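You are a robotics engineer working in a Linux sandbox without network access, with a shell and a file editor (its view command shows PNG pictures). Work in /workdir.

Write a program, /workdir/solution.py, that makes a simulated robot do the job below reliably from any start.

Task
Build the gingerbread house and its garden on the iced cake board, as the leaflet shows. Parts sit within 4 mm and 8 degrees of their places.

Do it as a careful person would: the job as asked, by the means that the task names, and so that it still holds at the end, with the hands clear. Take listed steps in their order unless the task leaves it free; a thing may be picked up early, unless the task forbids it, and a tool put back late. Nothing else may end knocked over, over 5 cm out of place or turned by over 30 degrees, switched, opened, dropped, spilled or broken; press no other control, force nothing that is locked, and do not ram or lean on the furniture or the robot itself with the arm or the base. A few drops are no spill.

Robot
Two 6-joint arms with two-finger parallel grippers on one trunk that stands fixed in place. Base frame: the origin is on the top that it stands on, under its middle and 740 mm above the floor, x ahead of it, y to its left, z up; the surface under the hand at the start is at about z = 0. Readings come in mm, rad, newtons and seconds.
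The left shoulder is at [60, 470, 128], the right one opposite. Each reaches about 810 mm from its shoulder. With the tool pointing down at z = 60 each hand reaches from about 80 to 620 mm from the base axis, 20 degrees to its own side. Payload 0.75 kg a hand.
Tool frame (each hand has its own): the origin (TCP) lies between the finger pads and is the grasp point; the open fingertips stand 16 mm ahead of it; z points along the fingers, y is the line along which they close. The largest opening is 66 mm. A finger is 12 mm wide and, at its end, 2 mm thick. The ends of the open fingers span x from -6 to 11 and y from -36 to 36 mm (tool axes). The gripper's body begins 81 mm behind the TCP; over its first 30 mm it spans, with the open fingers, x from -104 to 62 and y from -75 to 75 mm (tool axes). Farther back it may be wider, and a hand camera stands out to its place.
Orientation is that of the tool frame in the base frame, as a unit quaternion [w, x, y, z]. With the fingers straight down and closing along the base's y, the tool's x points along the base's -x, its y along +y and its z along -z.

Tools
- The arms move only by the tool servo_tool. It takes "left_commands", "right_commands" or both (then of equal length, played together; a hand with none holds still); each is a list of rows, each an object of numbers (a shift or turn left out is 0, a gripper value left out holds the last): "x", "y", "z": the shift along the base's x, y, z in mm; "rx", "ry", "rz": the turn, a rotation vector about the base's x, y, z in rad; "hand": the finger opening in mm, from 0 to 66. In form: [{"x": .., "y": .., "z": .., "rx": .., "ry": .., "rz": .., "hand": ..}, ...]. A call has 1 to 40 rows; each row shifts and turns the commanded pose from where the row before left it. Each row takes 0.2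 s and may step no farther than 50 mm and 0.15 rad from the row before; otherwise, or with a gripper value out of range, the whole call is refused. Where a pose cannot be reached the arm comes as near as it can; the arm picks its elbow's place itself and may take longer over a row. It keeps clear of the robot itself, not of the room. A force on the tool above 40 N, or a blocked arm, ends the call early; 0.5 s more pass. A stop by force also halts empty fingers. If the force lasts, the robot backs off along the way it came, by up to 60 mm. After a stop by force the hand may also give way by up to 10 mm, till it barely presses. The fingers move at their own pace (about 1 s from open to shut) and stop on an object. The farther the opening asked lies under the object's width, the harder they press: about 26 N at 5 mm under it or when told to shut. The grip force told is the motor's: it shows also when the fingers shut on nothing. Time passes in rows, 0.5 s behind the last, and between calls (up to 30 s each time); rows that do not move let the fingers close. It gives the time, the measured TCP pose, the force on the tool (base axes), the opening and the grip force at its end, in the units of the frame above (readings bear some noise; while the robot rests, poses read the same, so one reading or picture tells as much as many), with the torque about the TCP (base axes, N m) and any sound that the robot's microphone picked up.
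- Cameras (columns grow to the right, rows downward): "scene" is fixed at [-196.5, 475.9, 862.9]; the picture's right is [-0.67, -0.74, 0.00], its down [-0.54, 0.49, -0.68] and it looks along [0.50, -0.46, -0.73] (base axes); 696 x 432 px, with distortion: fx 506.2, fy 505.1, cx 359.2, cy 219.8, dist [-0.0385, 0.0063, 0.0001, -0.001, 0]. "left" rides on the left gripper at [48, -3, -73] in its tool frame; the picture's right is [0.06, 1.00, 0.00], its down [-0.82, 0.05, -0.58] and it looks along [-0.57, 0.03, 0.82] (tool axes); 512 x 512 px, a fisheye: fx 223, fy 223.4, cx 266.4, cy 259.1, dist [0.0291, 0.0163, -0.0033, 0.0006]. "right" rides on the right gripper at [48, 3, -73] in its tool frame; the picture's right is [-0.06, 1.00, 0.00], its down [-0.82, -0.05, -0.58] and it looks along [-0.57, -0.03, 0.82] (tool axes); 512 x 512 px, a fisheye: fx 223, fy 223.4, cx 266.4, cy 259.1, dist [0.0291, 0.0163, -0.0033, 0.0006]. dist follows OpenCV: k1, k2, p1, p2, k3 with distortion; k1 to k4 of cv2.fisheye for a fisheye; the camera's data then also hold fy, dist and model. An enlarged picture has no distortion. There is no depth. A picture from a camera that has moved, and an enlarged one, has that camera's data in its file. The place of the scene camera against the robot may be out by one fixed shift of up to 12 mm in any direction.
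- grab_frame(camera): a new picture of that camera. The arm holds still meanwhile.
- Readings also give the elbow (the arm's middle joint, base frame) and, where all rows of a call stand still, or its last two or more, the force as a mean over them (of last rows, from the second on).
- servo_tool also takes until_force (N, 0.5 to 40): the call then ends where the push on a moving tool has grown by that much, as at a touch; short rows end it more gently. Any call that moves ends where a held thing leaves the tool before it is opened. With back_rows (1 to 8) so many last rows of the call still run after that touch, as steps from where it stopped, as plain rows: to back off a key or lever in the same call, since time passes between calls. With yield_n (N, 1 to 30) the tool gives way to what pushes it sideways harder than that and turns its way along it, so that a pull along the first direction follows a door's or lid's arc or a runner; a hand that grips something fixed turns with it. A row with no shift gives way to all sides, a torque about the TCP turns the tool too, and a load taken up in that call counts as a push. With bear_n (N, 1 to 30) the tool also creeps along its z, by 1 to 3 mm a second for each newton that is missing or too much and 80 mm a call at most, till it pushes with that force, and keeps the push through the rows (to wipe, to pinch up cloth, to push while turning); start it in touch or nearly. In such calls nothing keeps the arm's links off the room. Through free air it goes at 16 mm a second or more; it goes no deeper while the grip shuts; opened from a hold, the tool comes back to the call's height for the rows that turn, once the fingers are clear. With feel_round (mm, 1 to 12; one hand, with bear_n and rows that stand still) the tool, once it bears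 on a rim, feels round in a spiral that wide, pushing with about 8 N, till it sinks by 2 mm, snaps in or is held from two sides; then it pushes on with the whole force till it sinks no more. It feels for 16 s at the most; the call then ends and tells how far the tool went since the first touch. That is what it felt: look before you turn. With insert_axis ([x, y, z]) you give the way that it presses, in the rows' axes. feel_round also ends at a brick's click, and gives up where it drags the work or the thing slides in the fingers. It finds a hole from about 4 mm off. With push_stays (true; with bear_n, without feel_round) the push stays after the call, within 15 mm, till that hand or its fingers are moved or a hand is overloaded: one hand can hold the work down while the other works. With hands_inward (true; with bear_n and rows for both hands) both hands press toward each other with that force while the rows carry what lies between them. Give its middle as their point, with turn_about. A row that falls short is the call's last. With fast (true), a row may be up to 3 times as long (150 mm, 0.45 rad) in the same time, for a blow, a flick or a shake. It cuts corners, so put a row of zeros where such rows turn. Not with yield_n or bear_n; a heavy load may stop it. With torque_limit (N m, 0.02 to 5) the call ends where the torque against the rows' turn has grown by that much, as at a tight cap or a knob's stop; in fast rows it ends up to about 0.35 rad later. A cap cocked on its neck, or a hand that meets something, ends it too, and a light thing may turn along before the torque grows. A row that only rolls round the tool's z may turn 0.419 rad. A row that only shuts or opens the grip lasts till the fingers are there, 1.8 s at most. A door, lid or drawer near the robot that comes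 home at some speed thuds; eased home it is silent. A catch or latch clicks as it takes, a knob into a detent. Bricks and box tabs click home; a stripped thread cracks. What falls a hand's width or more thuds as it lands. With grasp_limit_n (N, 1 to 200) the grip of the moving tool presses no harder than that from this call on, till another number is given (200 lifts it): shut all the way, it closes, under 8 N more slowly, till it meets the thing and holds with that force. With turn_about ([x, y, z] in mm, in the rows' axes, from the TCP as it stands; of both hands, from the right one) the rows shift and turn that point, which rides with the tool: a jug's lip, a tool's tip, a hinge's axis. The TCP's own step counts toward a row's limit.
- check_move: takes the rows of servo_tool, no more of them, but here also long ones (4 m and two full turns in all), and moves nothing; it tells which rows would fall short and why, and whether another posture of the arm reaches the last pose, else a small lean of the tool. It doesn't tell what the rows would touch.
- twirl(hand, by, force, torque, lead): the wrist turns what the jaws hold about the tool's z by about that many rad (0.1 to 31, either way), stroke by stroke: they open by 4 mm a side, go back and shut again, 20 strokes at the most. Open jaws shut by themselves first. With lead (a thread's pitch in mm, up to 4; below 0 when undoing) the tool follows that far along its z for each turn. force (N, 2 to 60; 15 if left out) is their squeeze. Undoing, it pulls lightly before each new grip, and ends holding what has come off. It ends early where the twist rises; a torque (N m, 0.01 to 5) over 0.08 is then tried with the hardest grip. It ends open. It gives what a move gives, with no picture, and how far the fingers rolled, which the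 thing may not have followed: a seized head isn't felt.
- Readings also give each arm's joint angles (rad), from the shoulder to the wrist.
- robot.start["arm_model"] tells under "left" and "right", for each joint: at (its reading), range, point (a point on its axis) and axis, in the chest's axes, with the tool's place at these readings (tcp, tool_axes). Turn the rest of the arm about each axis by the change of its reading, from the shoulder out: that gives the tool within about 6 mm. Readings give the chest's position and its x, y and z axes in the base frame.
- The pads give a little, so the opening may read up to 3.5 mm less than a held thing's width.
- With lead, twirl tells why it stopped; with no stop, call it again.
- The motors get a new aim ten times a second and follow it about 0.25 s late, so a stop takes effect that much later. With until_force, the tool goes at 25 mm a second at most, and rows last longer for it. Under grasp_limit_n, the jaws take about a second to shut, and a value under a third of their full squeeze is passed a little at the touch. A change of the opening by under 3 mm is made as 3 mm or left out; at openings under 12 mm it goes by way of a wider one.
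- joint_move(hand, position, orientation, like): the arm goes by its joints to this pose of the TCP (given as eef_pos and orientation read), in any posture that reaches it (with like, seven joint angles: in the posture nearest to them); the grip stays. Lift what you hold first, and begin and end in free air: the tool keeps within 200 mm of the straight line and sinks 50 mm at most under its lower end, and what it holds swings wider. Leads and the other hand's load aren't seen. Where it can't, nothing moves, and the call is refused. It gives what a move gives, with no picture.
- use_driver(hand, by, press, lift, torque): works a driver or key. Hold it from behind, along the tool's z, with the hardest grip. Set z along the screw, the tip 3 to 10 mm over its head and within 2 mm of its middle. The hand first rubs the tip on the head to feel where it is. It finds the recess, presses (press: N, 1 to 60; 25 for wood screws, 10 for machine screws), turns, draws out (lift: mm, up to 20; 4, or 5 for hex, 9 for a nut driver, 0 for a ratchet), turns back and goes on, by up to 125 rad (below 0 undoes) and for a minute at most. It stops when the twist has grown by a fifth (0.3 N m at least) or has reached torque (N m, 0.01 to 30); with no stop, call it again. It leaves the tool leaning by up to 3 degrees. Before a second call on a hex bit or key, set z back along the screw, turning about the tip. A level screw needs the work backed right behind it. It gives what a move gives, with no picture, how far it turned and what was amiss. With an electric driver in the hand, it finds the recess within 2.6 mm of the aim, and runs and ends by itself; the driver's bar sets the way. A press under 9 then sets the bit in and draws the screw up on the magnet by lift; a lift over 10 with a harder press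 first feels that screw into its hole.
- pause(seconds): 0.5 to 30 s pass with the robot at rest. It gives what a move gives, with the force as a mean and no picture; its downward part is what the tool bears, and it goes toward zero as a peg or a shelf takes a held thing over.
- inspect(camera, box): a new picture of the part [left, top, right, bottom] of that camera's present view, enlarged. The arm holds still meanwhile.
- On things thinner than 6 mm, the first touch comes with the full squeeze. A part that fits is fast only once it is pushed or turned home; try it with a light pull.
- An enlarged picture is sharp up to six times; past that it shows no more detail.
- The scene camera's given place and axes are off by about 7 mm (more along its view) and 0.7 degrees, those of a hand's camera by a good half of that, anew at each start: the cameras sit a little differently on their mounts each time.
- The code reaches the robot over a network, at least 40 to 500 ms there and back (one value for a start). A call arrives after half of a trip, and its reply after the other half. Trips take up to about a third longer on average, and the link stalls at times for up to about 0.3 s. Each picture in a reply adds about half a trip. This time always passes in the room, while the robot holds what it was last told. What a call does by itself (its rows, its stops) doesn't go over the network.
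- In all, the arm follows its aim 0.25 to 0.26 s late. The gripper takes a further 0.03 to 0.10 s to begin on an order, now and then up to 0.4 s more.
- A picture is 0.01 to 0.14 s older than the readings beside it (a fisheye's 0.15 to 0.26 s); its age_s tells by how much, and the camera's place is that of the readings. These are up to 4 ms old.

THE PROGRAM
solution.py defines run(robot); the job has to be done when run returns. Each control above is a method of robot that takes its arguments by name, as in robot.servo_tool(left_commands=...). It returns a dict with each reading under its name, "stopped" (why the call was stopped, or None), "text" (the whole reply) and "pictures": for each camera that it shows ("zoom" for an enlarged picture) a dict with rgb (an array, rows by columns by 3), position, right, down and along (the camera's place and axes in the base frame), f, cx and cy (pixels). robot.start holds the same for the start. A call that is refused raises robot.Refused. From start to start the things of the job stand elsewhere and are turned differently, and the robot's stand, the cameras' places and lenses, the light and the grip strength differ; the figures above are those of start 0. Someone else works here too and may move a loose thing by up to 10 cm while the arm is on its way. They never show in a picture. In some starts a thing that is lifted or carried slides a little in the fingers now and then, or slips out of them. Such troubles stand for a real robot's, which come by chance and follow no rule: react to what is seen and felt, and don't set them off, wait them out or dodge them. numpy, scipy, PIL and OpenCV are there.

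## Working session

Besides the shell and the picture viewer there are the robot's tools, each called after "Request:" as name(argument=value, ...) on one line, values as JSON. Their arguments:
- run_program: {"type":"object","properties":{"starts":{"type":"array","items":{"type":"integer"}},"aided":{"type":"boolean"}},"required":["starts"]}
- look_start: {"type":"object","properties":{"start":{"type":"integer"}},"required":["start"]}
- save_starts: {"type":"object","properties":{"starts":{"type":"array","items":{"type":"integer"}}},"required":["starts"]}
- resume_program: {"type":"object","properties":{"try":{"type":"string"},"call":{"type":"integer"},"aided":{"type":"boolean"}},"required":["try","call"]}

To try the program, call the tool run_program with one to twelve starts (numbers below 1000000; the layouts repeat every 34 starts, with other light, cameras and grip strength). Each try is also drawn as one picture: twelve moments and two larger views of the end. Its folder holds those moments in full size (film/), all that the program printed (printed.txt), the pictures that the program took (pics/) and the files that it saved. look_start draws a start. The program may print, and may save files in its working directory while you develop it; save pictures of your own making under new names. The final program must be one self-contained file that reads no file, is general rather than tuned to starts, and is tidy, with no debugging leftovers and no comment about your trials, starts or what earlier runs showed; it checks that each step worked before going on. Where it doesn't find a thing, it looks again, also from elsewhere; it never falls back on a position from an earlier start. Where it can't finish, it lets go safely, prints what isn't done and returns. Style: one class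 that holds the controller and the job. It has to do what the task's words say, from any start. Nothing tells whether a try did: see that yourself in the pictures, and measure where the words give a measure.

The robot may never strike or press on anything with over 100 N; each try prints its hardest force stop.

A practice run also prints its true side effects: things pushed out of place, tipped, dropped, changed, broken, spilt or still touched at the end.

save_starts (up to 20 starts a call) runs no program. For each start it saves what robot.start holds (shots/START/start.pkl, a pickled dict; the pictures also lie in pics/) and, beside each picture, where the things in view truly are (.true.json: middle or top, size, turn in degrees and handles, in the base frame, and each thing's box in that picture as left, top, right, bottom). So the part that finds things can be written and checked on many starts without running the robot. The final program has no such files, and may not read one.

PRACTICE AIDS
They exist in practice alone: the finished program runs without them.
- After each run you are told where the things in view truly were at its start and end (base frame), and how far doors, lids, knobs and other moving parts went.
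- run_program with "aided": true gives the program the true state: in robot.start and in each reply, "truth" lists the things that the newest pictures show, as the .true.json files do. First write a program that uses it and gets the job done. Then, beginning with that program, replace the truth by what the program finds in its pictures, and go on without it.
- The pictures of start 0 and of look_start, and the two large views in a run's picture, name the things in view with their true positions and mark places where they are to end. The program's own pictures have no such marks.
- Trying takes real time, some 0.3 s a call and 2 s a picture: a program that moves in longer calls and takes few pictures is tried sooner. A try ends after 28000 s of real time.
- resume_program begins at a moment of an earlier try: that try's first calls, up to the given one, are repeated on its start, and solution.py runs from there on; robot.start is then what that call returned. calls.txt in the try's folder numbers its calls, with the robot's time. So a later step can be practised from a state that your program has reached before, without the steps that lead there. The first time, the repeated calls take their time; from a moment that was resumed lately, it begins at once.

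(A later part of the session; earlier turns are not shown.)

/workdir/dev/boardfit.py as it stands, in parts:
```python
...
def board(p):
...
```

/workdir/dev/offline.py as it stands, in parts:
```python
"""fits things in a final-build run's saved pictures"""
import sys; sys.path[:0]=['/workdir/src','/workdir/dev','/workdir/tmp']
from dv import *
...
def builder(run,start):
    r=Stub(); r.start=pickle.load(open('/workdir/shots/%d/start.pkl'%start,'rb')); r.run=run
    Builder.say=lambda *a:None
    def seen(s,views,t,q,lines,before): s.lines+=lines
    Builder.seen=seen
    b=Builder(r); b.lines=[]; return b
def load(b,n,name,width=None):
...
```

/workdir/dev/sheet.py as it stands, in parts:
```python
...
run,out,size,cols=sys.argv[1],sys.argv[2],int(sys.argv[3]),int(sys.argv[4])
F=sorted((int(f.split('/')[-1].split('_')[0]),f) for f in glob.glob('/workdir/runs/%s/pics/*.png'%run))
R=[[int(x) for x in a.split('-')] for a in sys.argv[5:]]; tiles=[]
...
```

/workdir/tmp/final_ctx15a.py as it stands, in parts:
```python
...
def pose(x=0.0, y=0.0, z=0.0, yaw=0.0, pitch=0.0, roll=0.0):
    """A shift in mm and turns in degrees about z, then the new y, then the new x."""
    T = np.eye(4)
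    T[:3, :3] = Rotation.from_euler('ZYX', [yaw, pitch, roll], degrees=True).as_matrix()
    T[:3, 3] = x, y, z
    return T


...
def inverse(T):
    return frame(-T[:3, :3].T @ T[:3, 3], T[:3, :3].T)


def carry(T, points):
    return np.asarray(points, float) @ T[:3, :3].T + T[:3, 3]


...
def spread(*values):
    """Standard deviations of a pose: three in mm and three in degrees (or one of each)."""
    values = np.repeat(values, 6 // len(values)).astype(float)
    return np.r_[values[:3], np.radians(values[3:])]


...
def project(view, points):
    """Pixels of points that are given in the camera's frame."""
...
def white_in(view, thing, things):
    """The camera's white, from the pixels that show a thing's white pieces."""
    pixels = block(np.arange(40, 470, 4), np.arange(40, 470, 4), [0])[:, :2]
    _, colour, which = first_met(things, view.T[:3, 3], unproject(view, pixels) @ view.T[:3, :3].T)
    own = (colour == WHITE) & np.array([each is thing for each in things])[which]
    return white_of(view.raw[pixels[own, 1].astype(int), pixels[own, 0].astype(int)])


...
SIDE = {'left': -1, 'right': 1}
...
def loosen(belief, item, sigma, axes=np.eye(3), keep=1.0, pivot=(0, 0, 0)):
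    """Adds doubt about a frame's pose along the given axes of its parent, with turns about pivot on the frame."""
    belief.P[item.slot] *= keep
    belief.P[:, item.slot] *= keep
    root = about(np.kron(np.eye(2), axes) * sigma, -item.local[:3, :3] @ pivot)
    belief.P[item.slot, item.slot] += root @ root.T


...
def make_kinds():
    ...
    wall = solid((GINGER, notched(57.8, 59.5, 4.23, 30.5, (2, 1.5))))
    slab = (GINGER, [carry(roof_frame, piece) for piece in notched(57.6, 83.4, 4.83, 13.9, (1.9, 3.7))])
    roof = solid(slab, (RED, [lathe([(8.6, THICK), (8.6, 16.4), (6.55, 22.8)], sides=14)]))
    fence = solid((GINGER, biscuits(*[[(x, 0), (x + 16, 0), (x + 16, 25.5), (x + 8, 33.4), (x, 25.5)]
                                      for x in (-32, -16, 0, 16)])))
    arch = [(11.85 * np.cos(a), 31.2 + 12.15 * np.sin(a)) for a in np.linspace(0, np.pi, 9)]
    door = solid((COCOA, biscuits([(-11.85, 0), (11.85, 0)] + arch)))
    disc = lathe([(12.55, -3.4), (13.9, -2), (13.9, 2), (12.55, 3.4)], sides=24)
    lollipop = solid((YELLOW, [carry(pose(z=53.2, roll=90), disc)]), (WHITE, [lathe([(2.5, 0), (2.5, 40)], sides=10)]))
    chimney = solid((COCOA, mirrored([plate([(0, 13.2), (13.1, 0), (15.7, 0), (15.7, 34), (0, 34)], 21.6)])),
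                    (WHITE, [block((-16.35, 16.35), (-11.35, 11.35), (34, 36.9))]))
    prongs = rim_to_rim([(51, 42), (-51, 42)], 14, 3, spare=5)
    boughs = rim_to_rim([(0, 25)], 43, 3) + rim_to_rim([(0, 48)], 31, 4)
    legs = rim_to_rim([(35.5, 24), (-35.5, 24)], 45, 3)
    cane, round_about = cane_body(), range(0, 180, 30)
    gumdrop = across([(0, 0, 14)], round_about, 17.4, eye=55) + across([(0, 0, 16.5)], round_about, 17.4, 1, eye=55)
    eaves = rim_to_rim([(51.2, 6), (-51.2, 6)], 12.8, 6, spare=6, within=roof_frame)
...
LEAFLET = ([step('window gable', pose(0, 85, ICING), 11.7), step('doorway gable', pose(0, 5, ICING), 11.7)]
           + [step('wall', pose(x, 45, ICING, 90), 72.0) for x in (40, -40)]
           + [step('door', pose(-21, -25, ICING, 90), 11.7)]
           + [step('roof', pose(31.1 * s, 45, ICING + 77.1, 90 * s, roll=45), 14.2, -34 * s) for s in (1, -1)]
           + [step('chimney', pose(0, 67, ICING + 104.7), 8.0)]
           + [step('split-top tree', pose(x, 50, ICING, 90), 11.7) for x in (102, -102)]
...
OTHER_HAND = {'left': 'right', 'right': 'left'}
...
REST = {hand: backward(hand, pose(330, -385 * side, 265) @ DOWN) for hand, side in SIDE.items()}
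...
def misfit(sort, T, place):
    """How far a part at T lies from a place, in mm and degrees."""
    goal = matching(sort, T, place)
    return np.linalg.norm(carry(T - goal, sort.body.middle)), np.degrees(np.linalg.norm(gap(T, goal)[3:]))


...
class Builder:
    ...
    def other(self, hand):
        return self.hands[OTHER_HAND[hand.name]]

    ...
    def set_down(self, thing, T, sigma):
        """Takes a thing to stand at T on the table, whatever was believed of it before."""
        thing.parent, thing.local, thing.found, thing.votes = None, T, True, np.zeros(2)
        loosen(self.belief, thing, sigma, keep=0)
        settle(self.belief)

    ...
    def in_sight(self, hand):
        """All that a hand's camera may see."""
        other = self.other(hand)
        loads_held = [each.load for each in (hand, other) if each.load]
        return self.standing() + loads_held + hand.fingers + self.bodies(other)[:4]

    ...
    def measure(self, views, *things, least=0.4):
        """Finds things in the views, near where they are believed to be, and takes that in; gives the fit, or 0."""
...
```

Request:
run_program(starts=[65,208,210,213,216,217,219,221], aided=false)

```text
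start 65: the program ran to its end; ended at 2432 s after 1306 calls; force stops 0; side effects: none; picture: runs/036_start65/film.png
truly, at the start (base frame, mm): iced cake board middle [323.0, 12.0, 15.0], turned -93.0 degrees; doorway gable middle [425.0, 392.0, 64.0], turned -90.0 degrees; gingerbread wall middle [360.0, 392.0, 40.0], turned -90.0 degrees; gingerbread roof middle [224.0, 402.0, 22.0], turned 99.0 degrees; window gable middle [425.0, 248.0, 64.0], turned -90.0 degrees; gingerbread wall middle [360.0, 248.0, 40.0], turned -90.0 degrees; gingerbread roof middle [153.0, 262.0, 20.0], turned -27.0 degrees; split-top tree biscuit middle [360.0, -204.0, 41.0], turned -90.0 degrees; pointed tree biscuit middle [425.0, -205.0, 46.0], turned -90.0 degrees; gingerbread fence middle [285.0, -207.0, 27.0], turned -90.0 degrees; candy cane middle [358.0, -396.0, 46.0], turned -90.0 degrees; split-top tree biscuit middle [359.0, -294.0, 41.0], turned -90.0 degrees; pointed tree biscuit middle [424.0, -295.0, 46.0], turned -90.0 degrees; gingerbread fence middle [284.0, -302.0, 27.0], turned -90.0 degrees; candy cane middle [423.0, -396.0, 46.0], turned -90.0 degrees; chocolate door biscuit middle [215.0, -203.0, 32.0], turned -90.0 degrees
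truly, at the end (base frame, mm): iced cake board middle [324.0, 13.0, 15.0], turned -94.0 degrees; doorway gable middle [329.0, 12.0, 68.0], turned 87.0 degrees; gingerbread wall middle [367.0, -29.0, 44.0], turned -4.0 degrees; gingerbread roof middle [366.0, -30.0, 99.0], turned -3.0 degrees; window gable middle [408.0, 7.0, 68.0], turned -93.0 degrees; gingerbread wall middle [371.0, 49.0, 44.0], turned -4.0 degrees; gingerbread roof middle [372.0, 49.0, 100.0], turned 177.0 degrees; split-top tree biscuit middle [367.0, -92.0, 45.0], turned -4.0 degrees; pointed tree biscuit middle [379.0, 110.0, 50.0], turned -95.0 degrees; gingerbread fence middle [222.0, -61.0, 31.0], turned -94.0 degrees; candy cane middle [223.0, -20.0, 50.0], turned -94.0 degrees; split-top tree biscuit middle [379.0, 110.0, 45.0], turned -4.0 degrees; pointed tree biscuit middle [368.0, -91.0, 50.0], turned 87.0 degrees; gingerbread fence middle [231.0, 99.0, 31.0], turned 86.0 degrees; candy cane middle [228.0, 57.0, 50.0], turned 86.0 degrees; chocolate door biscuit middle [300.0, 35.0, 36.0], turned -3.0 degrees
The house and its garden are built.

start 208: the program ran to its end; ended at 2834 s after 1237 calls; force stops 0; side effects: none; picture: runs/036_start208/film.png
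truly, at the start (base frame, mm): iced cake board middle [319.0, -1.0, 15.0], turned -89.0 degrees; doorway gable middle [437.0, 392.0, 64.0], turned -90.0 degrees; gingerbread wall middle [372.0, 392.0, 40.0], turned -90.0 degrees; gingerbread roof middle [272.0, 386.0, 22.0], turned -84.0 degrees; window gable middle [437.0, 248.0, 64.0], turned -90.0 degrees; gingerbread wall middle [372.0, 248.0, 40.0], turned -90.0 degrees; gingerbread roof middle [142.0, 213.0, 18.0], turned 8.0 degrees; split-top tree biscuit middle [360.0, -205.0, 41.0], turned -90.0 degrees; pointed tree biscuit middle [425.0, -205.0, 46.0], turned -90.0 degrees; gingerbread fence middle [285.0, -208.0, 27.0], turned -90.0 degrees; candy cane middle [360.0, -397.0, 46.0], turned -90.0 degrees; split-top tree biscuit middle [360.0, -295.0, 41.0], turned -90.0 degrees; pointed tree biscuit middle [425.0, -295.0, 46.0], turned -90.0 degrees; gingerbread fence middle [285.0, -303.0, 27.0], turned -90.0 degrees; candy cane middle [425.0, -397.0, 46.0], turned -90.0 degrees; chocolate door biscuit middle [215.0, -205.0, 32.0], turned -90.0 degrees
truly, at the end (base frame, mm): iced cake board middle [319.0, 0.0, 15.0], turned -90.0 degrees; doorway gable middle [325.0, -1.0, 68.0], turned 90.0 degrees; gingerbread wall middle [365.0, -40.0, 44.0], turned -180.0 degrees; gingerbread roof middle [365.0, 39.0, 100.0], turned -180.0 degrees; window gable middle [405.0, 0.0, 68.0], turned -90.0 degrees; gingerbread wall middle [364.0, 38.0, 44.0], turned -180.0 degrees; gingerbread roof middle [366.0, -40.0, 99.0], turned 0.0 degrees; split-top tree biscuit middle [370.0, 101.0, 45.0], turned 0.0 degrees; pointed tree biscuit middle [371.0, -101.0, 50.0], turned 90.0 degrees; gingerbread fence middle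 [222.0, -80.0, 31.0], turned -90.0 degrees; candy cane middle [222.0, -39.0, 50.0], turned -90.0 degrees; split-top tree biscuit middle [371.0, -101.0, 45.0], turned -180.0 degrees; pointed tree biscuit middle [370.0, 100.0, 50.0], turned 92.0 degrees; gingerbread fence middle [221.0, 80.0, 31.0], turned 90.0 degrees; candy cane middle [221.0, 38.0, 50.0], turned 90.0 degrees; chocolate door biscuit middle [295.0, 21.0, 36.0], turned 0.0 degrees
The house and its garden are built.

start 210: the program ran to its end; ended at 2295 s after 1239 calls; force stops 0; side effects: none; picture: runs/036_start210/film.png
truly, at the start (base frame, mm): iced cake board middle [300.0, 5.0, 15.0], turned -91.0 degrees; doorway gable middle [425.0, 392.0, 64.0], turned -90.0 degrees; gingerbread wall middle [360.0, 392.0, 40.0], turned -90.0 degrees; gingerbread roof middle [229.0, 406.0, 22.0], turned -48.0 degrees; window gable middle [425.0, 248.0, 64.0], turned -90.0 degrees; gingerbread wall middle [360.0, 248.0, 40.0], turned -90.0 degrees; gingerbread roof middle [210.0, 254.0, 22.0], turned 104.0 degrees; split-top tree biscuit middle [360.0, -205.0, 41.0], turned -90.0 degrees; pointed tree biscuit middle [425.0, -205.0, 46.0], turned -90.0 degrees; gingerbread fence middle [285.0, -208.0, 27.0], turned -90.0 degrees; candy cane middle [360.0, -397.0, 46.0], turned -90.0 degrees; split-top tree biscuit middle [360.0, -295.0, 41.0], turned -90.0 degrees; pointed tree biscuit middle [425.0, -295.0, 46.0], turned -90.0 degrees; gingerbread fence middle [285.0, -303.0, 27.0], turned -90.0 degrees; candy cane middle [425.0, -397.0, 46.0], turned -90.0 degrees; chocolate door biscuit middle [215.0, -205.0, 32.0], turned -90.0 degrees
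truly, at the end (base frame, mm): iced cake board middle [301.0, 5.0, 15.0], turned -91.0 degrees; doorway gable middle [306.0, 4.0, 68.0], turned 89.0 degrees; gingerbread wall middle [347.0, 43.0, 44.0], turned 179.0 degrees; gingerbread roof middle [347.0, 43.0, 100.0], turned 179.0 degrees; window gable middle [386.0, 3.0, 68.0], turned -91.0 degrees; gingerbread wall middle [345.0, -37.0, 44.0], turned -1.0 degrees; gingerbread roof middle [344.0, -36.0, 100.0], turned -1.0 degrees; split-top tree biscuit middle [353.0, 105.0, 45.0], turned -1.0 degrees; pointed tree biscuit middle [350.0, -97.0, 50.0], turned 89.0 degrees; gingerbread fence middle [202.0, -73.0, 31.0], turned 89.0 degrees; candy cane middle [203.0, 45.0, 50.0], turned 89.0 degrees; split-top tree biscuit middle [349.0, -98.0, 45.0], turned -1.0 degrees; pointed tree biscuit middle [353.0, 105.0, 50.0], turned 87.0 degrees; gingerbread fence middle [204.0, 86.0, 31.0], turned 89.0 degrees; candy cane middle [202.0, -32.0, 50.0], turned -91.0 degrees; chocolate door biscuit middle [276.0, 26.0, 36.0], turned -1.0 degrees
The house and its garden are built.

start 213: the program ran to its end; ended at 2742 s after 1384 calls; force stops 0; side effects: none; picture: runs/036_start213/film.png
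truly, at the start (base frame, mm): iced cake board middle [320.0, 0.0, 15.0], turned -90.0 degrees; doorway gable middle [425.0, 392.0, 64.0], turned -90.0 degrees; gingerbread wall middle [360.0, 392.0, 40.0], turned -90.0 degrees; gingerbread roof middle [277.0, 366.0, 22.0], turned -13.0 degrees; window gable middle [425.0, 248.0, 64.0], turned -90.0 degrees; gingerbread wall middle [360.0, 248.0, 40.0], turned -90.0 degrees; gingerbread roof middle [129.0, 294.0, 18.0], turned -68.0 degrees; split-top tree biscuit middle [360.0, -205.0, 41.0], turned -90.0 degrees; pointed tree biscuit middle [425.0, -205.0, 46.0], turned -90.0 degrees; gingerbread fence middle [285.0, -208.0, 27.0], turned -90.0 degrees; candy cane middle [360.0, -397.0, 46.0], turned -90.0 degrees; split-top tree biscuit middle [360.0, -295.0, 41.0], turned -90.0 degrees; pointed tree biscuit middle [425.0, -295.0, 46.0], turned -90.0 degrees; gingerbread fence middle [285.0, -303.0, 27.0], turned -90.0 degrees; candy cane middle [425.0, -397.0, 46.0], turned -90.0 degrees; chocolate door biscuit middle [215.0, -205.0, 32.0], turned -90.0 degrees
truly, at the end (base frame, mm): iced cake board middle [321.0, 0.0, 15.0], turned -90.0 degrees; doorway gable middle [326.0, 0.0, 68.0], turned 89.0 degrees; gingerbread wall middle [366.0, 39.0, 44.0], turned -1.0 degrees; gingerbread roof middle [365.0, -40.0, 100.0], turned -1.0 degrees; window gable middle [406.0, -1.0, 68.0], turned 89.0 degrees; gingerbread wall middle [366.0, -40.0, 44.0], turned 0.0 degrees; gingerbread roof middle [367.0, 39.0, 100.0], turned 179.0 degrees; split-top tree biscuit middle [372.0, 101.0, 45.0], turned 0.0 degrees; pointed tree biscuit middle [373.0, 100.0, 50.0], turned -90.0 degrees; gingerbread fence middle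 [223.0, -80.0, 31.0], turned 90.0 degrees; candy cane middle [222.0, -38.0, 50.0], turned -93.0 degrees; split-top tree biscuit middle [371.0, -102.0, 45.0], turned 0.0 degrees; pointed tree biscuit middle [371.0, -101.0, 50.0], turned 90.0 degrees; gingerbread fence middle [224.0, 81.0, 31.0], turned 90.0 degrees; candy cane middle [223.0, 39.0, 50.0], turned 89.0 degrees; chocolate door biscuit middle [297.0, 21.0, 36.0], turned -1.0 degrees
wall: there is no room for the fingers as they hold the wall
The house and its garden are built.

start 216: the program ran to its end; ended at 2068 s after 1105 calls; force stops 0; side effects: none; picture: runs/036_start216/film.png
truly, at the start (base frame, mm): iced cake board middle [310.0, -36.0, 15.0], turned -92.0 degrees; doorway gable middle [429.0, 350.0, 64.0], turned -88.0 degrees; gingerbread wall middle [364.0, 348.0, 40.0], turned -88.0 degrees; gingerbread roof middle [202.0, 353.0, 22.0], turned 28.0 degrees; window gable middle [435.0, 206.0, 64.0], turned -88.0 degrees; gingerbread wall middle [370.0, 204.0, 40.0], turned -88.0 degrees; gingerbread roof middle [175.0, 197.0, 22.0], turned 149.0 degrees; split-top tree biscuit middle [360.0, -255.0, 41.0], turned -90.0 degrees; pointed tree biscuit middle [425.0, -255.0, 46.0], turned -90.0 degrees; gingerbread fence middle [285.0, -258.0, 27.0], turned -90.0 degrees; candy cane middle [360.0, -447.0, 46.0], turned -90.0 degrees; split-top tree biscuit middle [360.0, -345.0, 41.0], turned -90.0 degrees; pointed tree biscuit middle [425.0, -345.0, 46.0], turned -90.0 degrees; gingerbread fence middle [285.0, -353.0, 27.0], turned -90.0 degrees; candy cane middle [425.0, -447.0, 46.0], turned -90.0 degrees; chocolate door biscuit middle [215.0, -255.0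, 32.0], turned -90.0 degrees
truly, at the end (base frame, mm): iced cake board middle [310.0, -36.0, 15.0], turned -92.0 degrees; doorway gable middle [315.0, -36.0, 68.0], turned 87.0 degrees; gingerbread wall middle [353.0, -78.0, 44.0], turned -3.0 degrees; gingerbread roof middle [357.0, 1.0, 100.0], turned 177.0 degrees; window gable middle [394.0, -40.0, 68.0], turned -93.0 degrees; gingerbread wall middle [357.0, 1.0, 44.0], turned 177.0 degrees; gingerbread roof middle [352.0, -78.0, 100.0], turned -3.0 degrees; split-top tree biscuit middle [356.0, -140.0, 45.0], turned 178.0 degrees; pointed tree biscuit middle [356.0, -140.0, 50.0], turned 88.0 degrees; gingerbread fence middle [209.0, -112.0, 31.0], turned 88.0 degrees; candy cane middle [210.0, -71.0, 50.0], turned -93.0 degrees; split-top tree biscuit middle [363.0, 63.0, 45.0], turned -3.0 degrees; pointed tree biscuit middle [363.0, 63.0, 50.0], turned -93.0 degrees; gingerbread fence middle [215.0, 48.0, 31.0], turned 87.0 degrees; candy cane middle [213.0, 6.0, 50.0], turned 88.0 degrees; chocolate door biscuit middle [286.0, -14.0, 36.0], turned -2.0 degrees
The house and its garden are built.

start 217: the program ran to its end; ended at 2615 s after 1461 calls; force stops 0; side effects: none; picture: runs/036_start217/film.png
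truly, at the start (base frame, mm): iced cake board middle [263.0, 6.0, 15.0], turned -167.0 degrees; doorway gable middle [425.0, 411.0, 64.0], turned -90.0 degrees; gingerbread wall middle [360.0, 411.0, 40.0], turned -90.0 degrees; gingerbread roof middle [245.0, 411.0, 22.0], turned -90.0 degrees; window gable middle [425.0, 267.0, 64.0], turned -90.0 degrees; gingerbread wall middle [360.0, 267.0, 40.0], turned -90.0 degrees; gingerbread roof middle [207.0, 258.0, 22.0], turned 104.0 degrees; split-top tree biscuit middle [360.0, -205.0, 41.0], turned -90.0 degrees; pointed tree biscuit middle [425.0, -205.0, 46.0], turned -90.0 degrees; gingerbread fence middle [285.0, -208.0, 27.0], turned -90.0 degrees; candy cane middle [360.0, -397.0, 46.0], turned -90.0 degrees; split-top tree biscuit middle [360.0, -295.0, 41.0], turned -90.0 degrees; pointed tree biscuit middle [425.0, -295.0, 46.0], turned -90.0 degrees; gingerbread fence middle [285.0, -303.0, 27.0], turned -90.0 degrees; candy cane middle [425.0, -397.0, 46.0], turned -90.0 degrees; chocolate door biscuit middle [215.0, -205.0, 32.0], turned -90.0 degrees
truly, at the end (base frame, mm): iced cake board middle [256.0, 3.0, 15.0], turned -168.0 degrees; doorway gable middle [257.0, -3.0, 68.0], turned 12.0 degrees; gingerbread wall middle [227.0, -50.0, 44.0], turned -78.0 degrees; gingerbread roof middle [308.0, -34.0, 101.0], turned 102.0 degrees; window gable middle [273.0, -81.0, 68.0], turned 12.0 degrees; gingerbread wall middle [305.0, -34.0, 44.0], turned 102.0 degrees; gingerbread roof middle [226.0, -49.0, 99.0], turned -78.0 degrees; split-top tree biscuit middle [367.0, -24.0, 45.0], turned -78.0 degrees; pointed tree biscuit middle [367.0, -24.0, 50.0], turned 12.0 degrees; gingerbread fence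 middle [158.0, 82.0, 31.0], turned -168.0 degrees; candy cane middle [198.0, 90.0, 50.0], turned -167.0 degrees; split-top tree biscuit middle [167.0, -67.0, 45.0], turned 102.0 degrees; pointed tree biscuit middle [168.0, -66.0, 50.0], turned 12.0 degrees; gingerbread fence middle [314.0, 116.0, 31.0], turned 12.0 degrees; candy cane middle [273.0, 107.0, 50.0], turned 12.0 degrees; chocolate door biscuit middle [271.0, 32.0, 36.0], turned -78.0 degrees
pointed tree: a part has slipped out of the fingers
pointed tree: the right hand does not reach there
pointed tree: the pointed tree has swung round in the hand
pointed tree: a move was stopped: stopped in row 3 (right hand): the held thing left the tool; the commanded pose is now the measured one
The house and its garden are built.

start 219: the program ran to its end; ended at 2298 s after 1209 calls; force stops 0; side effects: none; picture: runs/036_start219/film.png
truly, at the start (base frame, mm): iced cake board middle [319.0, 3.0, 15.0], turned -89.0 degrees; doorway gable middle [429.0, 397.0, 64.0], turned -89.0 degrees; gingerbread wall middle [364.0, 396.0, 40.0], turned -89.0 degrees; gingerbread roof middle [239.0, 362.0, 22.0], turned -13.0 degrees; window gable middle [430.0, 253.0, 64.0], turned -89.0 degrees; gingerbread wall middle [365.0, 252.0, 40.0], turned -89.0 degrees; gingerbread roof middle [168.0, 219.0, 21.0], turned 171.0 degrees; split-top tree biscuit middle [360.0, -205.0, 41.0], turned -90.0 degrees; pointed tree biscuit middle [425.0, -205.0, 46.0], turned -90.0 degrees; gingerbread fence middle [285.0, -208.0, 27.0], turned -90.0 degrees; candy cane middle [360.0, -397.0, 46.0], turned -90.0 degrees; split-top tree biscuit middle [360.0, -295.0, 41.0], turned -90.0 degrees; pointed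 tree biscuit middle [425.0, -295.0, 46.0], turned -90.0 degrees; gingerbread fence middle [285.0, -303.0, 27.0], turned -90.0 degrees; candy cane middle [425.0, -397.0, 46.0], turned -90.0 degrees; chocolate door biscuit middle [215.0, -205.0, 32.0], turned -90.0 degrees
truly, at the end (base frame, mm): iced cake board middle [320.0, 3.0, 15.0], turned -89.0 degrees; doorway gable middle [325.0, 3.0, 68.0], turned -90.0 degrees; gingerbread wall middle [365.0, 43.0, 44.0], turned -179.0 degrees; gingerbread roof middle [365.0, 43.0, 100.0], turned -179.0 degrees; window gable middle [405.0, 4.0, 68.0], turned 91.0 degrees; gingerbread wall middle [365.0, -37.0, 44.0], turned -179.0 degrees; gingerbread roof middle [366.0, -36.0, 100.0], turned 1.0 degrees; split-top tree biscuit middle [369.0, 105.0, 45.0], turned 1.0 degrees; pointed tree biscuit middle [369.0, 104.0, 50.0], turned -88.0 degrees; gingerbread fence middle [223.0, -78.0, 31.0], turned 91.0 degrees; candy cane middle [222.0, 41.0, 50.0], turned 90.0 degrees; split-top tree biscuit middle [372.0, -98.0, 45.0], turned -179.0 degrees; pointed tree biscuit middle [372.0, -98.0, 50.0], turned -89.0 degrees; gingerbread fence middle [221.0, 82.0, 31.0], turned 91.0 degrees; candy cane middle [222.0, -37.0, 50.0], turned -89.0 degrees; chocolate door biscuit middle [295.0, 24.0, 36.0], turned 1.0 degrees
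roof: the roof is not where it was
The house and its garden are built.

start 221: the program ran to its end; ended at 1894 s after 1149 calls; force stops 0; side effects: none; picture: runs/036_start221/film.png
truly, at the start (base frame, mm): iced cake board middle [266.0, -40.0, 15.0], turned -15.0 degrees; doorway gable middle [433.0, 354.0, 64.0], turned -91.0 degrees; gingerbread wall middle [368.0, 355.0, 40.0], turned -91.0 degrees; gingerbread roof middle [194.0, 364.0, 22.0], turned 74.0 degrees; window gable middle [431.0, 210.0, 64.0], turned -91.0 degrees; gingerbread wall middle [366.0, 211.0, 40.0], turned -91.0 degrees; gingerbread roof middle [195.0, 191.0, 22.0], turned 173.0 degrees; split-top tree biscuit middle [360.0, -255.0, 41.0], turned -90.0 degrees; pointed tree biscuit middle [425.0, -255.0, 46.0], turned -90.0 degrees; gingerbread fence middle [285.0, -258.0, 27.0], turned -90.0 degrees; candy cane middle [360.0, -447.0, 46.0], turned -90.0 degrees; split-top tree biscuit middle [360.0, -345.0, 41.0], turned -90.0 degrees; pointed tree biscuit middle [425.0, -345.0, 46.0], turned -90.0 degrees; gingerbread fence middle [285.0, -353.0, 27.0], turned -90.0 degrees; candy cane middle [425.0, -447.0, 46.0], turned -90.0 degrees; chocolate door biscuit middle [215.0, -255.0, 32.0], turned -90.0 degrees
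truly, at the end (base frame, mm): iced cake board middle [266.0, -40.0, 15.0], turned -15.0 degrees; doorway gable middle [267.0, -35.0, 68.0], turned -15.0 degrees; gingerbread wall middle [239.0, 14.0, 44.0], turned 76.0 degrees; gingerbread roof middle [239.0, 14.0, 100.0], turned -105.0 degrees; window gable middle [288.0, 43.0, 68.0], turned 165.0 degrees; gingerbread wall middle [316.0, -6.0, 44.0], turned -104.0 degrees; gingerbread roof middle [316.0, -6.0, 100.0], turned 75.0 degrees; split-top tree biscuit middle [377.0, -18.0, 45.0], turned 75.0 degrees; pointed tree biscuit middle [377.0, -18.0, 50.0], turned 165.0 degrees; gingerbread fence middle [318.0, -155.0, 31.0], turned -15.0 degrees; candy cane middle [278.0, -145.0, 50.0], turned -17.0 degrees; split-top tree biscuit middle [180.0, 36.0, 45.0], turned 75.0 degrees; pointed tree biscuit middle [181.0, 36.0, 50.0], turned -16.0 degrees; gingerbread fence middle [164.0, -114.0, 31.0], turned -15.0 degrees; candy cane middle [203.0, -124.0, 50.0], turned 165.0 degrees; chocolate door biscuit middle [240.0, -58.0, 36.0], turned 75.0 degrees
The house and its garden are built.
```

```bash
cd /workdir; cat > tmp/check036.py <<'E'
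import numpy as np
D={65:"324 13 -94|D 329 12 68 87|W 367 -29 44 -4|R 366 -30 99 -3|G 408 7 68 -93|W 371 49 44 -4|R 372 49 100 177|S 367 -92 45 -4|P 379 110 50 -95|F 222 -61 31 -94|C 223 -20 50 -94|S 379 110 45 -4|P 368 -91 50 87|F 231 99 31 86|C 228 57 50 86|O 300 35 36 -3",
208:"319 0 -90|D 325 -1 68 90|W 365 -40 44 -180|R 365 39 100 -180|G 405 0 68 -90|W 364 38 44 -180|R 366 -40 99 0|S 370 101 45 0|P 371 -101 50 90|F 222 -80 31 -90|C 222 -39 50 -90|S 371 -101 45 -180|P 370 100 50 92|F 221 80 31 90|C 221 38 50 90|O 295 21 36 0",
210:"301 5 -91|D 306 4 68 89|W 347 43 44 179|R 347 43 100 179|G 386 3 68 -91|W 345 -37 44 -1|R 344 -36 100 -1|S 353 105 45 -1|P 350 -97 50 89|F 202 -73 31 89|C 203 45 50 89|S 349 -98 45 -1|P 353 105 50 87|F 204 86 31 89|C 202 -32 50 -91|O 276 26 36 -1",
213:"321 0 -90|D 326 0 68 89|W 366 39 44 -1|R 365 -40 100 -1|G 406 -1 68 89|W 366 -40 44 0|R 367 39 100 179|S 372 101 45 0|P 373 100 50 -90|F 223 -80 31 90|C 222 -38 50 -93|S 371 -102 45 0|P 371 -101 50 90|F 224 81 31 90|C 223 39 50 89|O 297 21 36 -1",
216:"310 -36 -92|D 315 -36 68 87|W 353 -78 44 -3|R 357 1 100 177|G 394 -40 68 -93|W 357 1 44 177|R 352 -78 100 -3|S 356 -140 45 178|P 356 -140 50 88|F 209 -112 31 88|C 210 -71 50 -93|S 363 63 45 -3|P 363 63 50 -93|F 215 48 31 87|C 213 6 50 88|O 286 -14 36 -2",
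217:"256 3 -168|D 257 -3 68 12|W 227 -50 44 -78|R 308 -34 101 102|G 273 -81 68 12|W 305 -34 44 102|R 226 -49 99 -78|S 367 -24 45 -78|P 367 -24 50 12|F 158 82 31 -168|C 198 90 50 -167|S 167 -67 45 102|P 168 -66 50 12|F 314 116 31 12|C 273 107 50 12|O 271 32 36 -78",
219:"320 3 -89|D 325 3 68 -90|W 365 43 44 -179|R 365 43 100 -179|G 405 4 68 91|W 365 -37 44 -179|R 366 -36 100 1|S 369 105 45 1|P 369 104 50 -88|F 223 -78 31 91|C 222 41 50 90|S 372 -98 45 -179|P 372 -98 50 -89|F 221 82 31 91|C 222 -37 50 -89|O 295 24 36 1",
221:"266 -40 -15|D 267 -35 68 -15|W 239 14 44 76|R 239 14 100 -105|G 288 43 68 165|W 316 -6 44 -104|R 316 -6 100 75|S 377 -18 45 75|P 377 -18 50 165|F 318 -155 31 -15|C 278 -145 50 -17|S 180 36 45 75|P 181 36 50 -16|F 164 -114 31 -15|C 203 -124 50 165|O 240 -58 36 75"}
G=dict(D=(0,5,68,0),G=(0,85,68,0),W=(40,45,44,90),R=(39.4,45,99.4,90),S=(102,50,45,90),P=(102,50,50.5,0),F=(80,-98,31,0),C=(37,-98,49.5,0),O=(21,-25,36,90))
for s,t in D.items():
    b,*P=t.split('|'); x,y,a=map(float,b.split()); c,n=np.cos(np.radians(a)),np.sin(np.radians(a)); E=[]
    for p in P:
        k,*v=p.split(); X,Y,Z,A=map(float,v); u,w=c*(X-x)+n*(Y-y),-n*(X-x)+c*(Y-y); g=G[k]
        E.append((np.linalg.norm([abs(u)-g[0],w-g[1],Z-g[2]]),abs((A-a-g[3]+90)%180-90),k))
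    print(s,len(E),'worst %.1f mm (%s)'%(max(E)[0],max(E)[2]),'%.0f deg'%max(e[1] for e in E))
E
python3 tmp/check036.py
cat > tmp/offend.py <<'E'
import sys; sys.path[:0]=['/workdir/dev']
from offline import *
run,x0,y0,a0,x1,y1,a1=sys.argv[1],*map(float,sys.argv[2:])
b=builder(run,31)
F=sorted((int(f.split('/')[-1].split('_')[0]),f.split('_')[-1][:-4]) for f in glob.glob('runs/%s/pics/*.png'%run) if 'zoom' not in f and '/000_' not in f)
b.set_down(b.board,pose(x0,y0,0,a0),spread(1,1,.3,.1,.1,.7))
for name in SIDE:
    h=b.hands[name]
    for k,n in enumerate([n for n,c in F if c==name][:5]):
        v=load(b,n,name); q=b.measure([v],b.board,least=.5)
        if k==0: h.tint=white_in(v,b.board,b.in_sight(h))
    h.arm.q=REST[name]
b.set_down(b.board,pose(x1,y1,0,a1),spread(2,2,.3,.1,.1,.7))
for p,s in zip(b.parts,LEAFLET):
    p.parent,p.local,p.goal,p.found,p.votes=b.board,s.place,s.place,True,np.zeros(2); loosen(b.belief,p,spread(3,8) if p.name in('chimney','lollipop') else spread(1,1),keep=0)
P=[p for p in b.parts if p.name in('chimney','lollipop')]; Q=[]; ims=[]
for n,name in F[-4:]:
    b.other(b.hands[name]).arm.q=REST[OTHER_HAND[name]]
    v=load(b,n,name,23); b.measure([v],b.board); b.lines=[]; Q.append([b.measure([v],p) for p in P])
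    c=project(v,carry(inverse(v.T)@b.board.T,np.array([(20,10,70.)])))[0].clip(150,362).astype(int)
    ims.append(cv2.resize(np.ascontiguousarray(v.raw[c[1]-150:c[1]+150,c[0]-150:c[0]+150,::-1]),(400,400),interpolation=cv2.INTER_CUBIC))
im=ims[int(np.argmax(np.min(Q,1)+np.sum(Q,1)))]; cv2.putText(im,run[9:],(4,22),0,0.8,(0,255,0),2); cv2.imwrite('tmp/end_%s.png'%run,im)
print(run,[p.name+' %.1f mm %.1f deg'%misfit(p.sort,p.local,p.goal) for p in P],np.round(Q,1).T.tolist())
E
export OMP_NUM_THREADS=1; printf '%s\n' "036_start65 323 12 -93 324 13 -94" "036_start208 319 -1 -89 319 0 -90" "036_start210 300 5 -91 301 5 -91" "036_start213 320 0 -90 321 0 -90" "036_start216 310 -36 -92 310 -36 -92" "036_start217 263 6 -167 256 3 -168" "036_start219 319 3 -89 320 3 -89" "036_start221 266 -40 -15 266 -40 -15" "033_start59 324 -46 -93 324 -46 -93" | timeout 200 xargs -P2 -L1 python3 tmp/offend.py; python3 -c "
import cv2,glob,numpy as np
T=[cv2.imread(f) for f in sorted(glob.glob('tmp/end_036*.png'))]
cv2.imwrite('tmp/ends036.png',np.vstack([np.hstack(T[:4]),np.hstack(T[4:8])]))"; cmp solution.py tmp/final_ctx15a.py && cmp solution.py runs/036_start65/solution.py && echo "final file unchanged"
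```

```text
65 15 worst 3.0 mm (C) 1 deg
208 15 worst 2.3 mm (P) 2 deg
210 15 worst 1.8 mm (C) 2 deg
213 15 worst 2.9 mm (P) 3 deg
216 15 worst 2.0 mm (R) 1 deg
217 15 worst 4.6 mm (R) 1 deg
219 15 worst 2.8 mm (C) 1 deg
221 15 worst 2.2 mm (C) 2 deg
036_start208 ['chimney 1.7 mm 1.4 deg', 'lollipop 1.5 mm 1.2 deg'] [[0.6, 0.6, 0.7, 0.7], [0.6, 0.4, 0.8, 0.0]]
036_start65 ['chimney 1.0 mm 0.2 deg', 'lollipop 2.2 mm 3.6 deg'] [[0.6, 0.5, 0.7, 0.7], [0.5, 0.0, 0.7, 0.6]]
036_start210 ['chimney 2.5 mm 2.2 deg', 'lollipop 1.8 mm 4.1 deg'] [[0.8, 0.7, 0.6, 0.5], [0.6, 0.5, 0.0, 0.5]]
036_start213 ['chimney 2.0 mm 1.3 deg', 'lollipop 1.7 mm 4.2 deg'] [[0.6, 0.7, 0.7, 0.5], [0.5, 0.0, 0.6, 0.6]]
036_start216 ['chimney 1.4 mm 2.6 deg', 'lollipop 1.5 mm 1.2 deg'] [[0.6, 0.5, 0.6, 0.6], [0.6, 0.4, 0.8, 0.6]]
036_start217 ['chimney 5.2 mm 7.9 deg', 'lollipop 3.3 mm 3.4 deg'] [[0.6, 0.6, 0.7, 0.0], [0.5, 0.6, 0.6, 0.5]]
036_start221 ['chimney 1.8 mm 1.0 deg', 'lollipop 2.4 mm 3.0 deg'] [[0.0, 0.0, 0.7, 0.5], [0.8, 0.0, 0.6, 0.6]]
036_start219 ['chimney 2.9 mm 5.2 deg', 'lollipop 2.3 mm 3.6 deg'] [[0.6, 0.6, 0.7, 0.7], [0.6, 0.0, 0.7, 0.6]]
033_start59 ['chimney 1.0 mm 0.9 deg', 'lollipop 1.7 mm 3.2 deg'] [[0.0, 0.8, 0.0, 0.6], [0.7, 0.0, 0.0, 0.6]]
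final file unchanged
```

View /workdir/tmp/ends036.png

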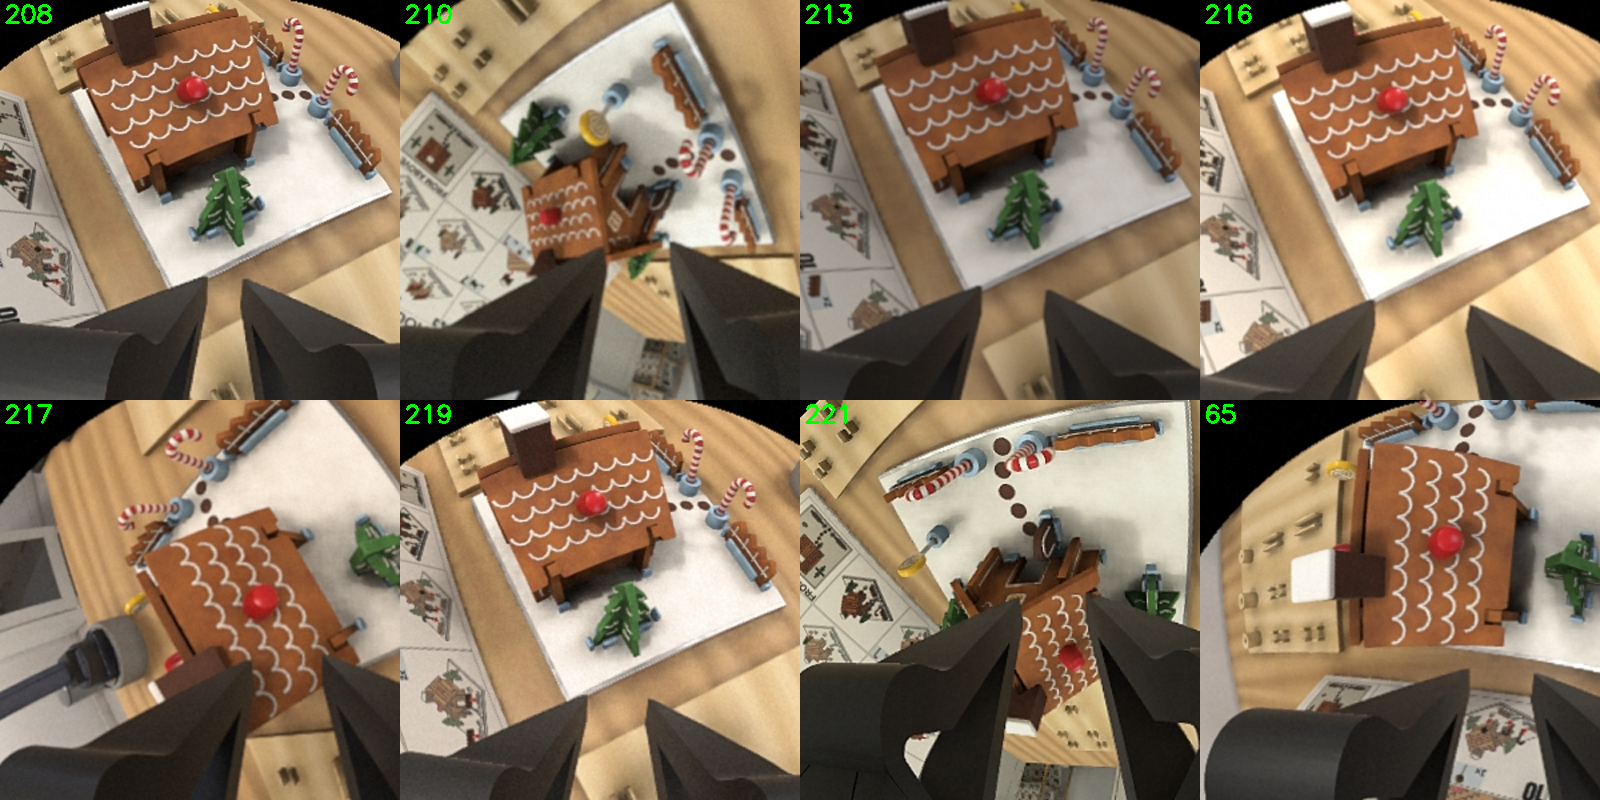

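```bash
cd /workdir && cmp solution.py tmp/final_ctx15a.py && echo identical && python3 -m py_compile solution.py && echo compiles && grep -c '^class ' solution.py && grep -nE "open\(|imread|np\.load|pickle|truth" solution.py | head; ls -d */ | head -30; ls -dt */*036* *036* 2>/dev/null | head -20
```

```text
identical
compiles
1
__pycache__/
dev/
pics/
runs/
shots/
src/
start0/
tmp/
tmp/ends036.png
tmp/end_036_start219.png
tmp/end_036_start221.png
tmp/end_036_start217.png
tmp/end_036_start216.png
tmp/end_036_start213.png
tmp/end_036_start210.png
tmp/end_036_start65.png
tmp/end_036_start208.png
tmp/check036.py
runs/036_start208
runs/036_start217
runs/036_start213
runs/036_start65
runs/036_start210
runs/036_start219
runs/036_start216
runs/036_start221
```

View /workdir/tmp/ends036.png

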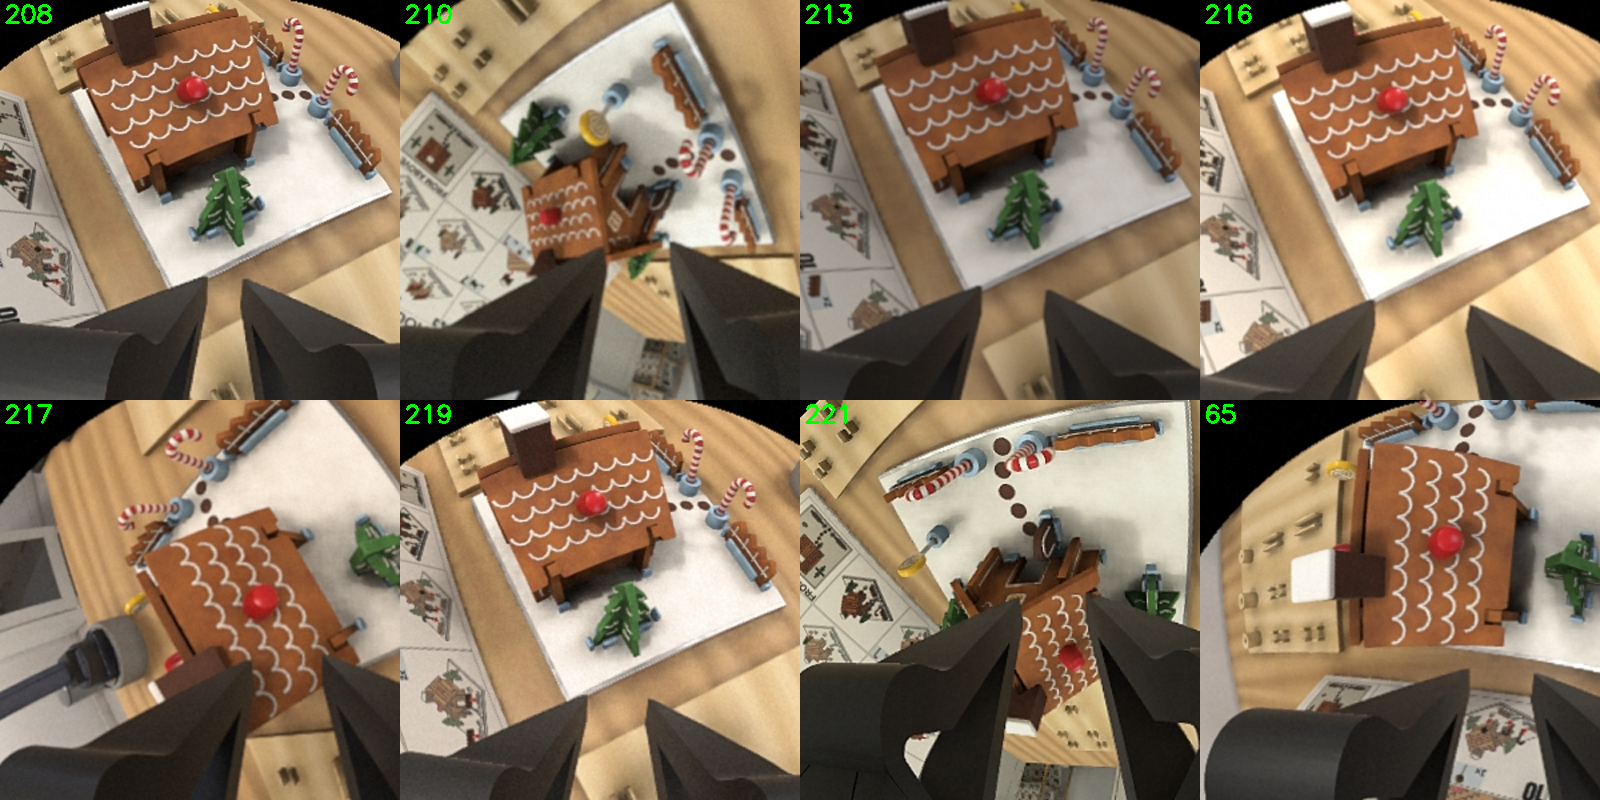

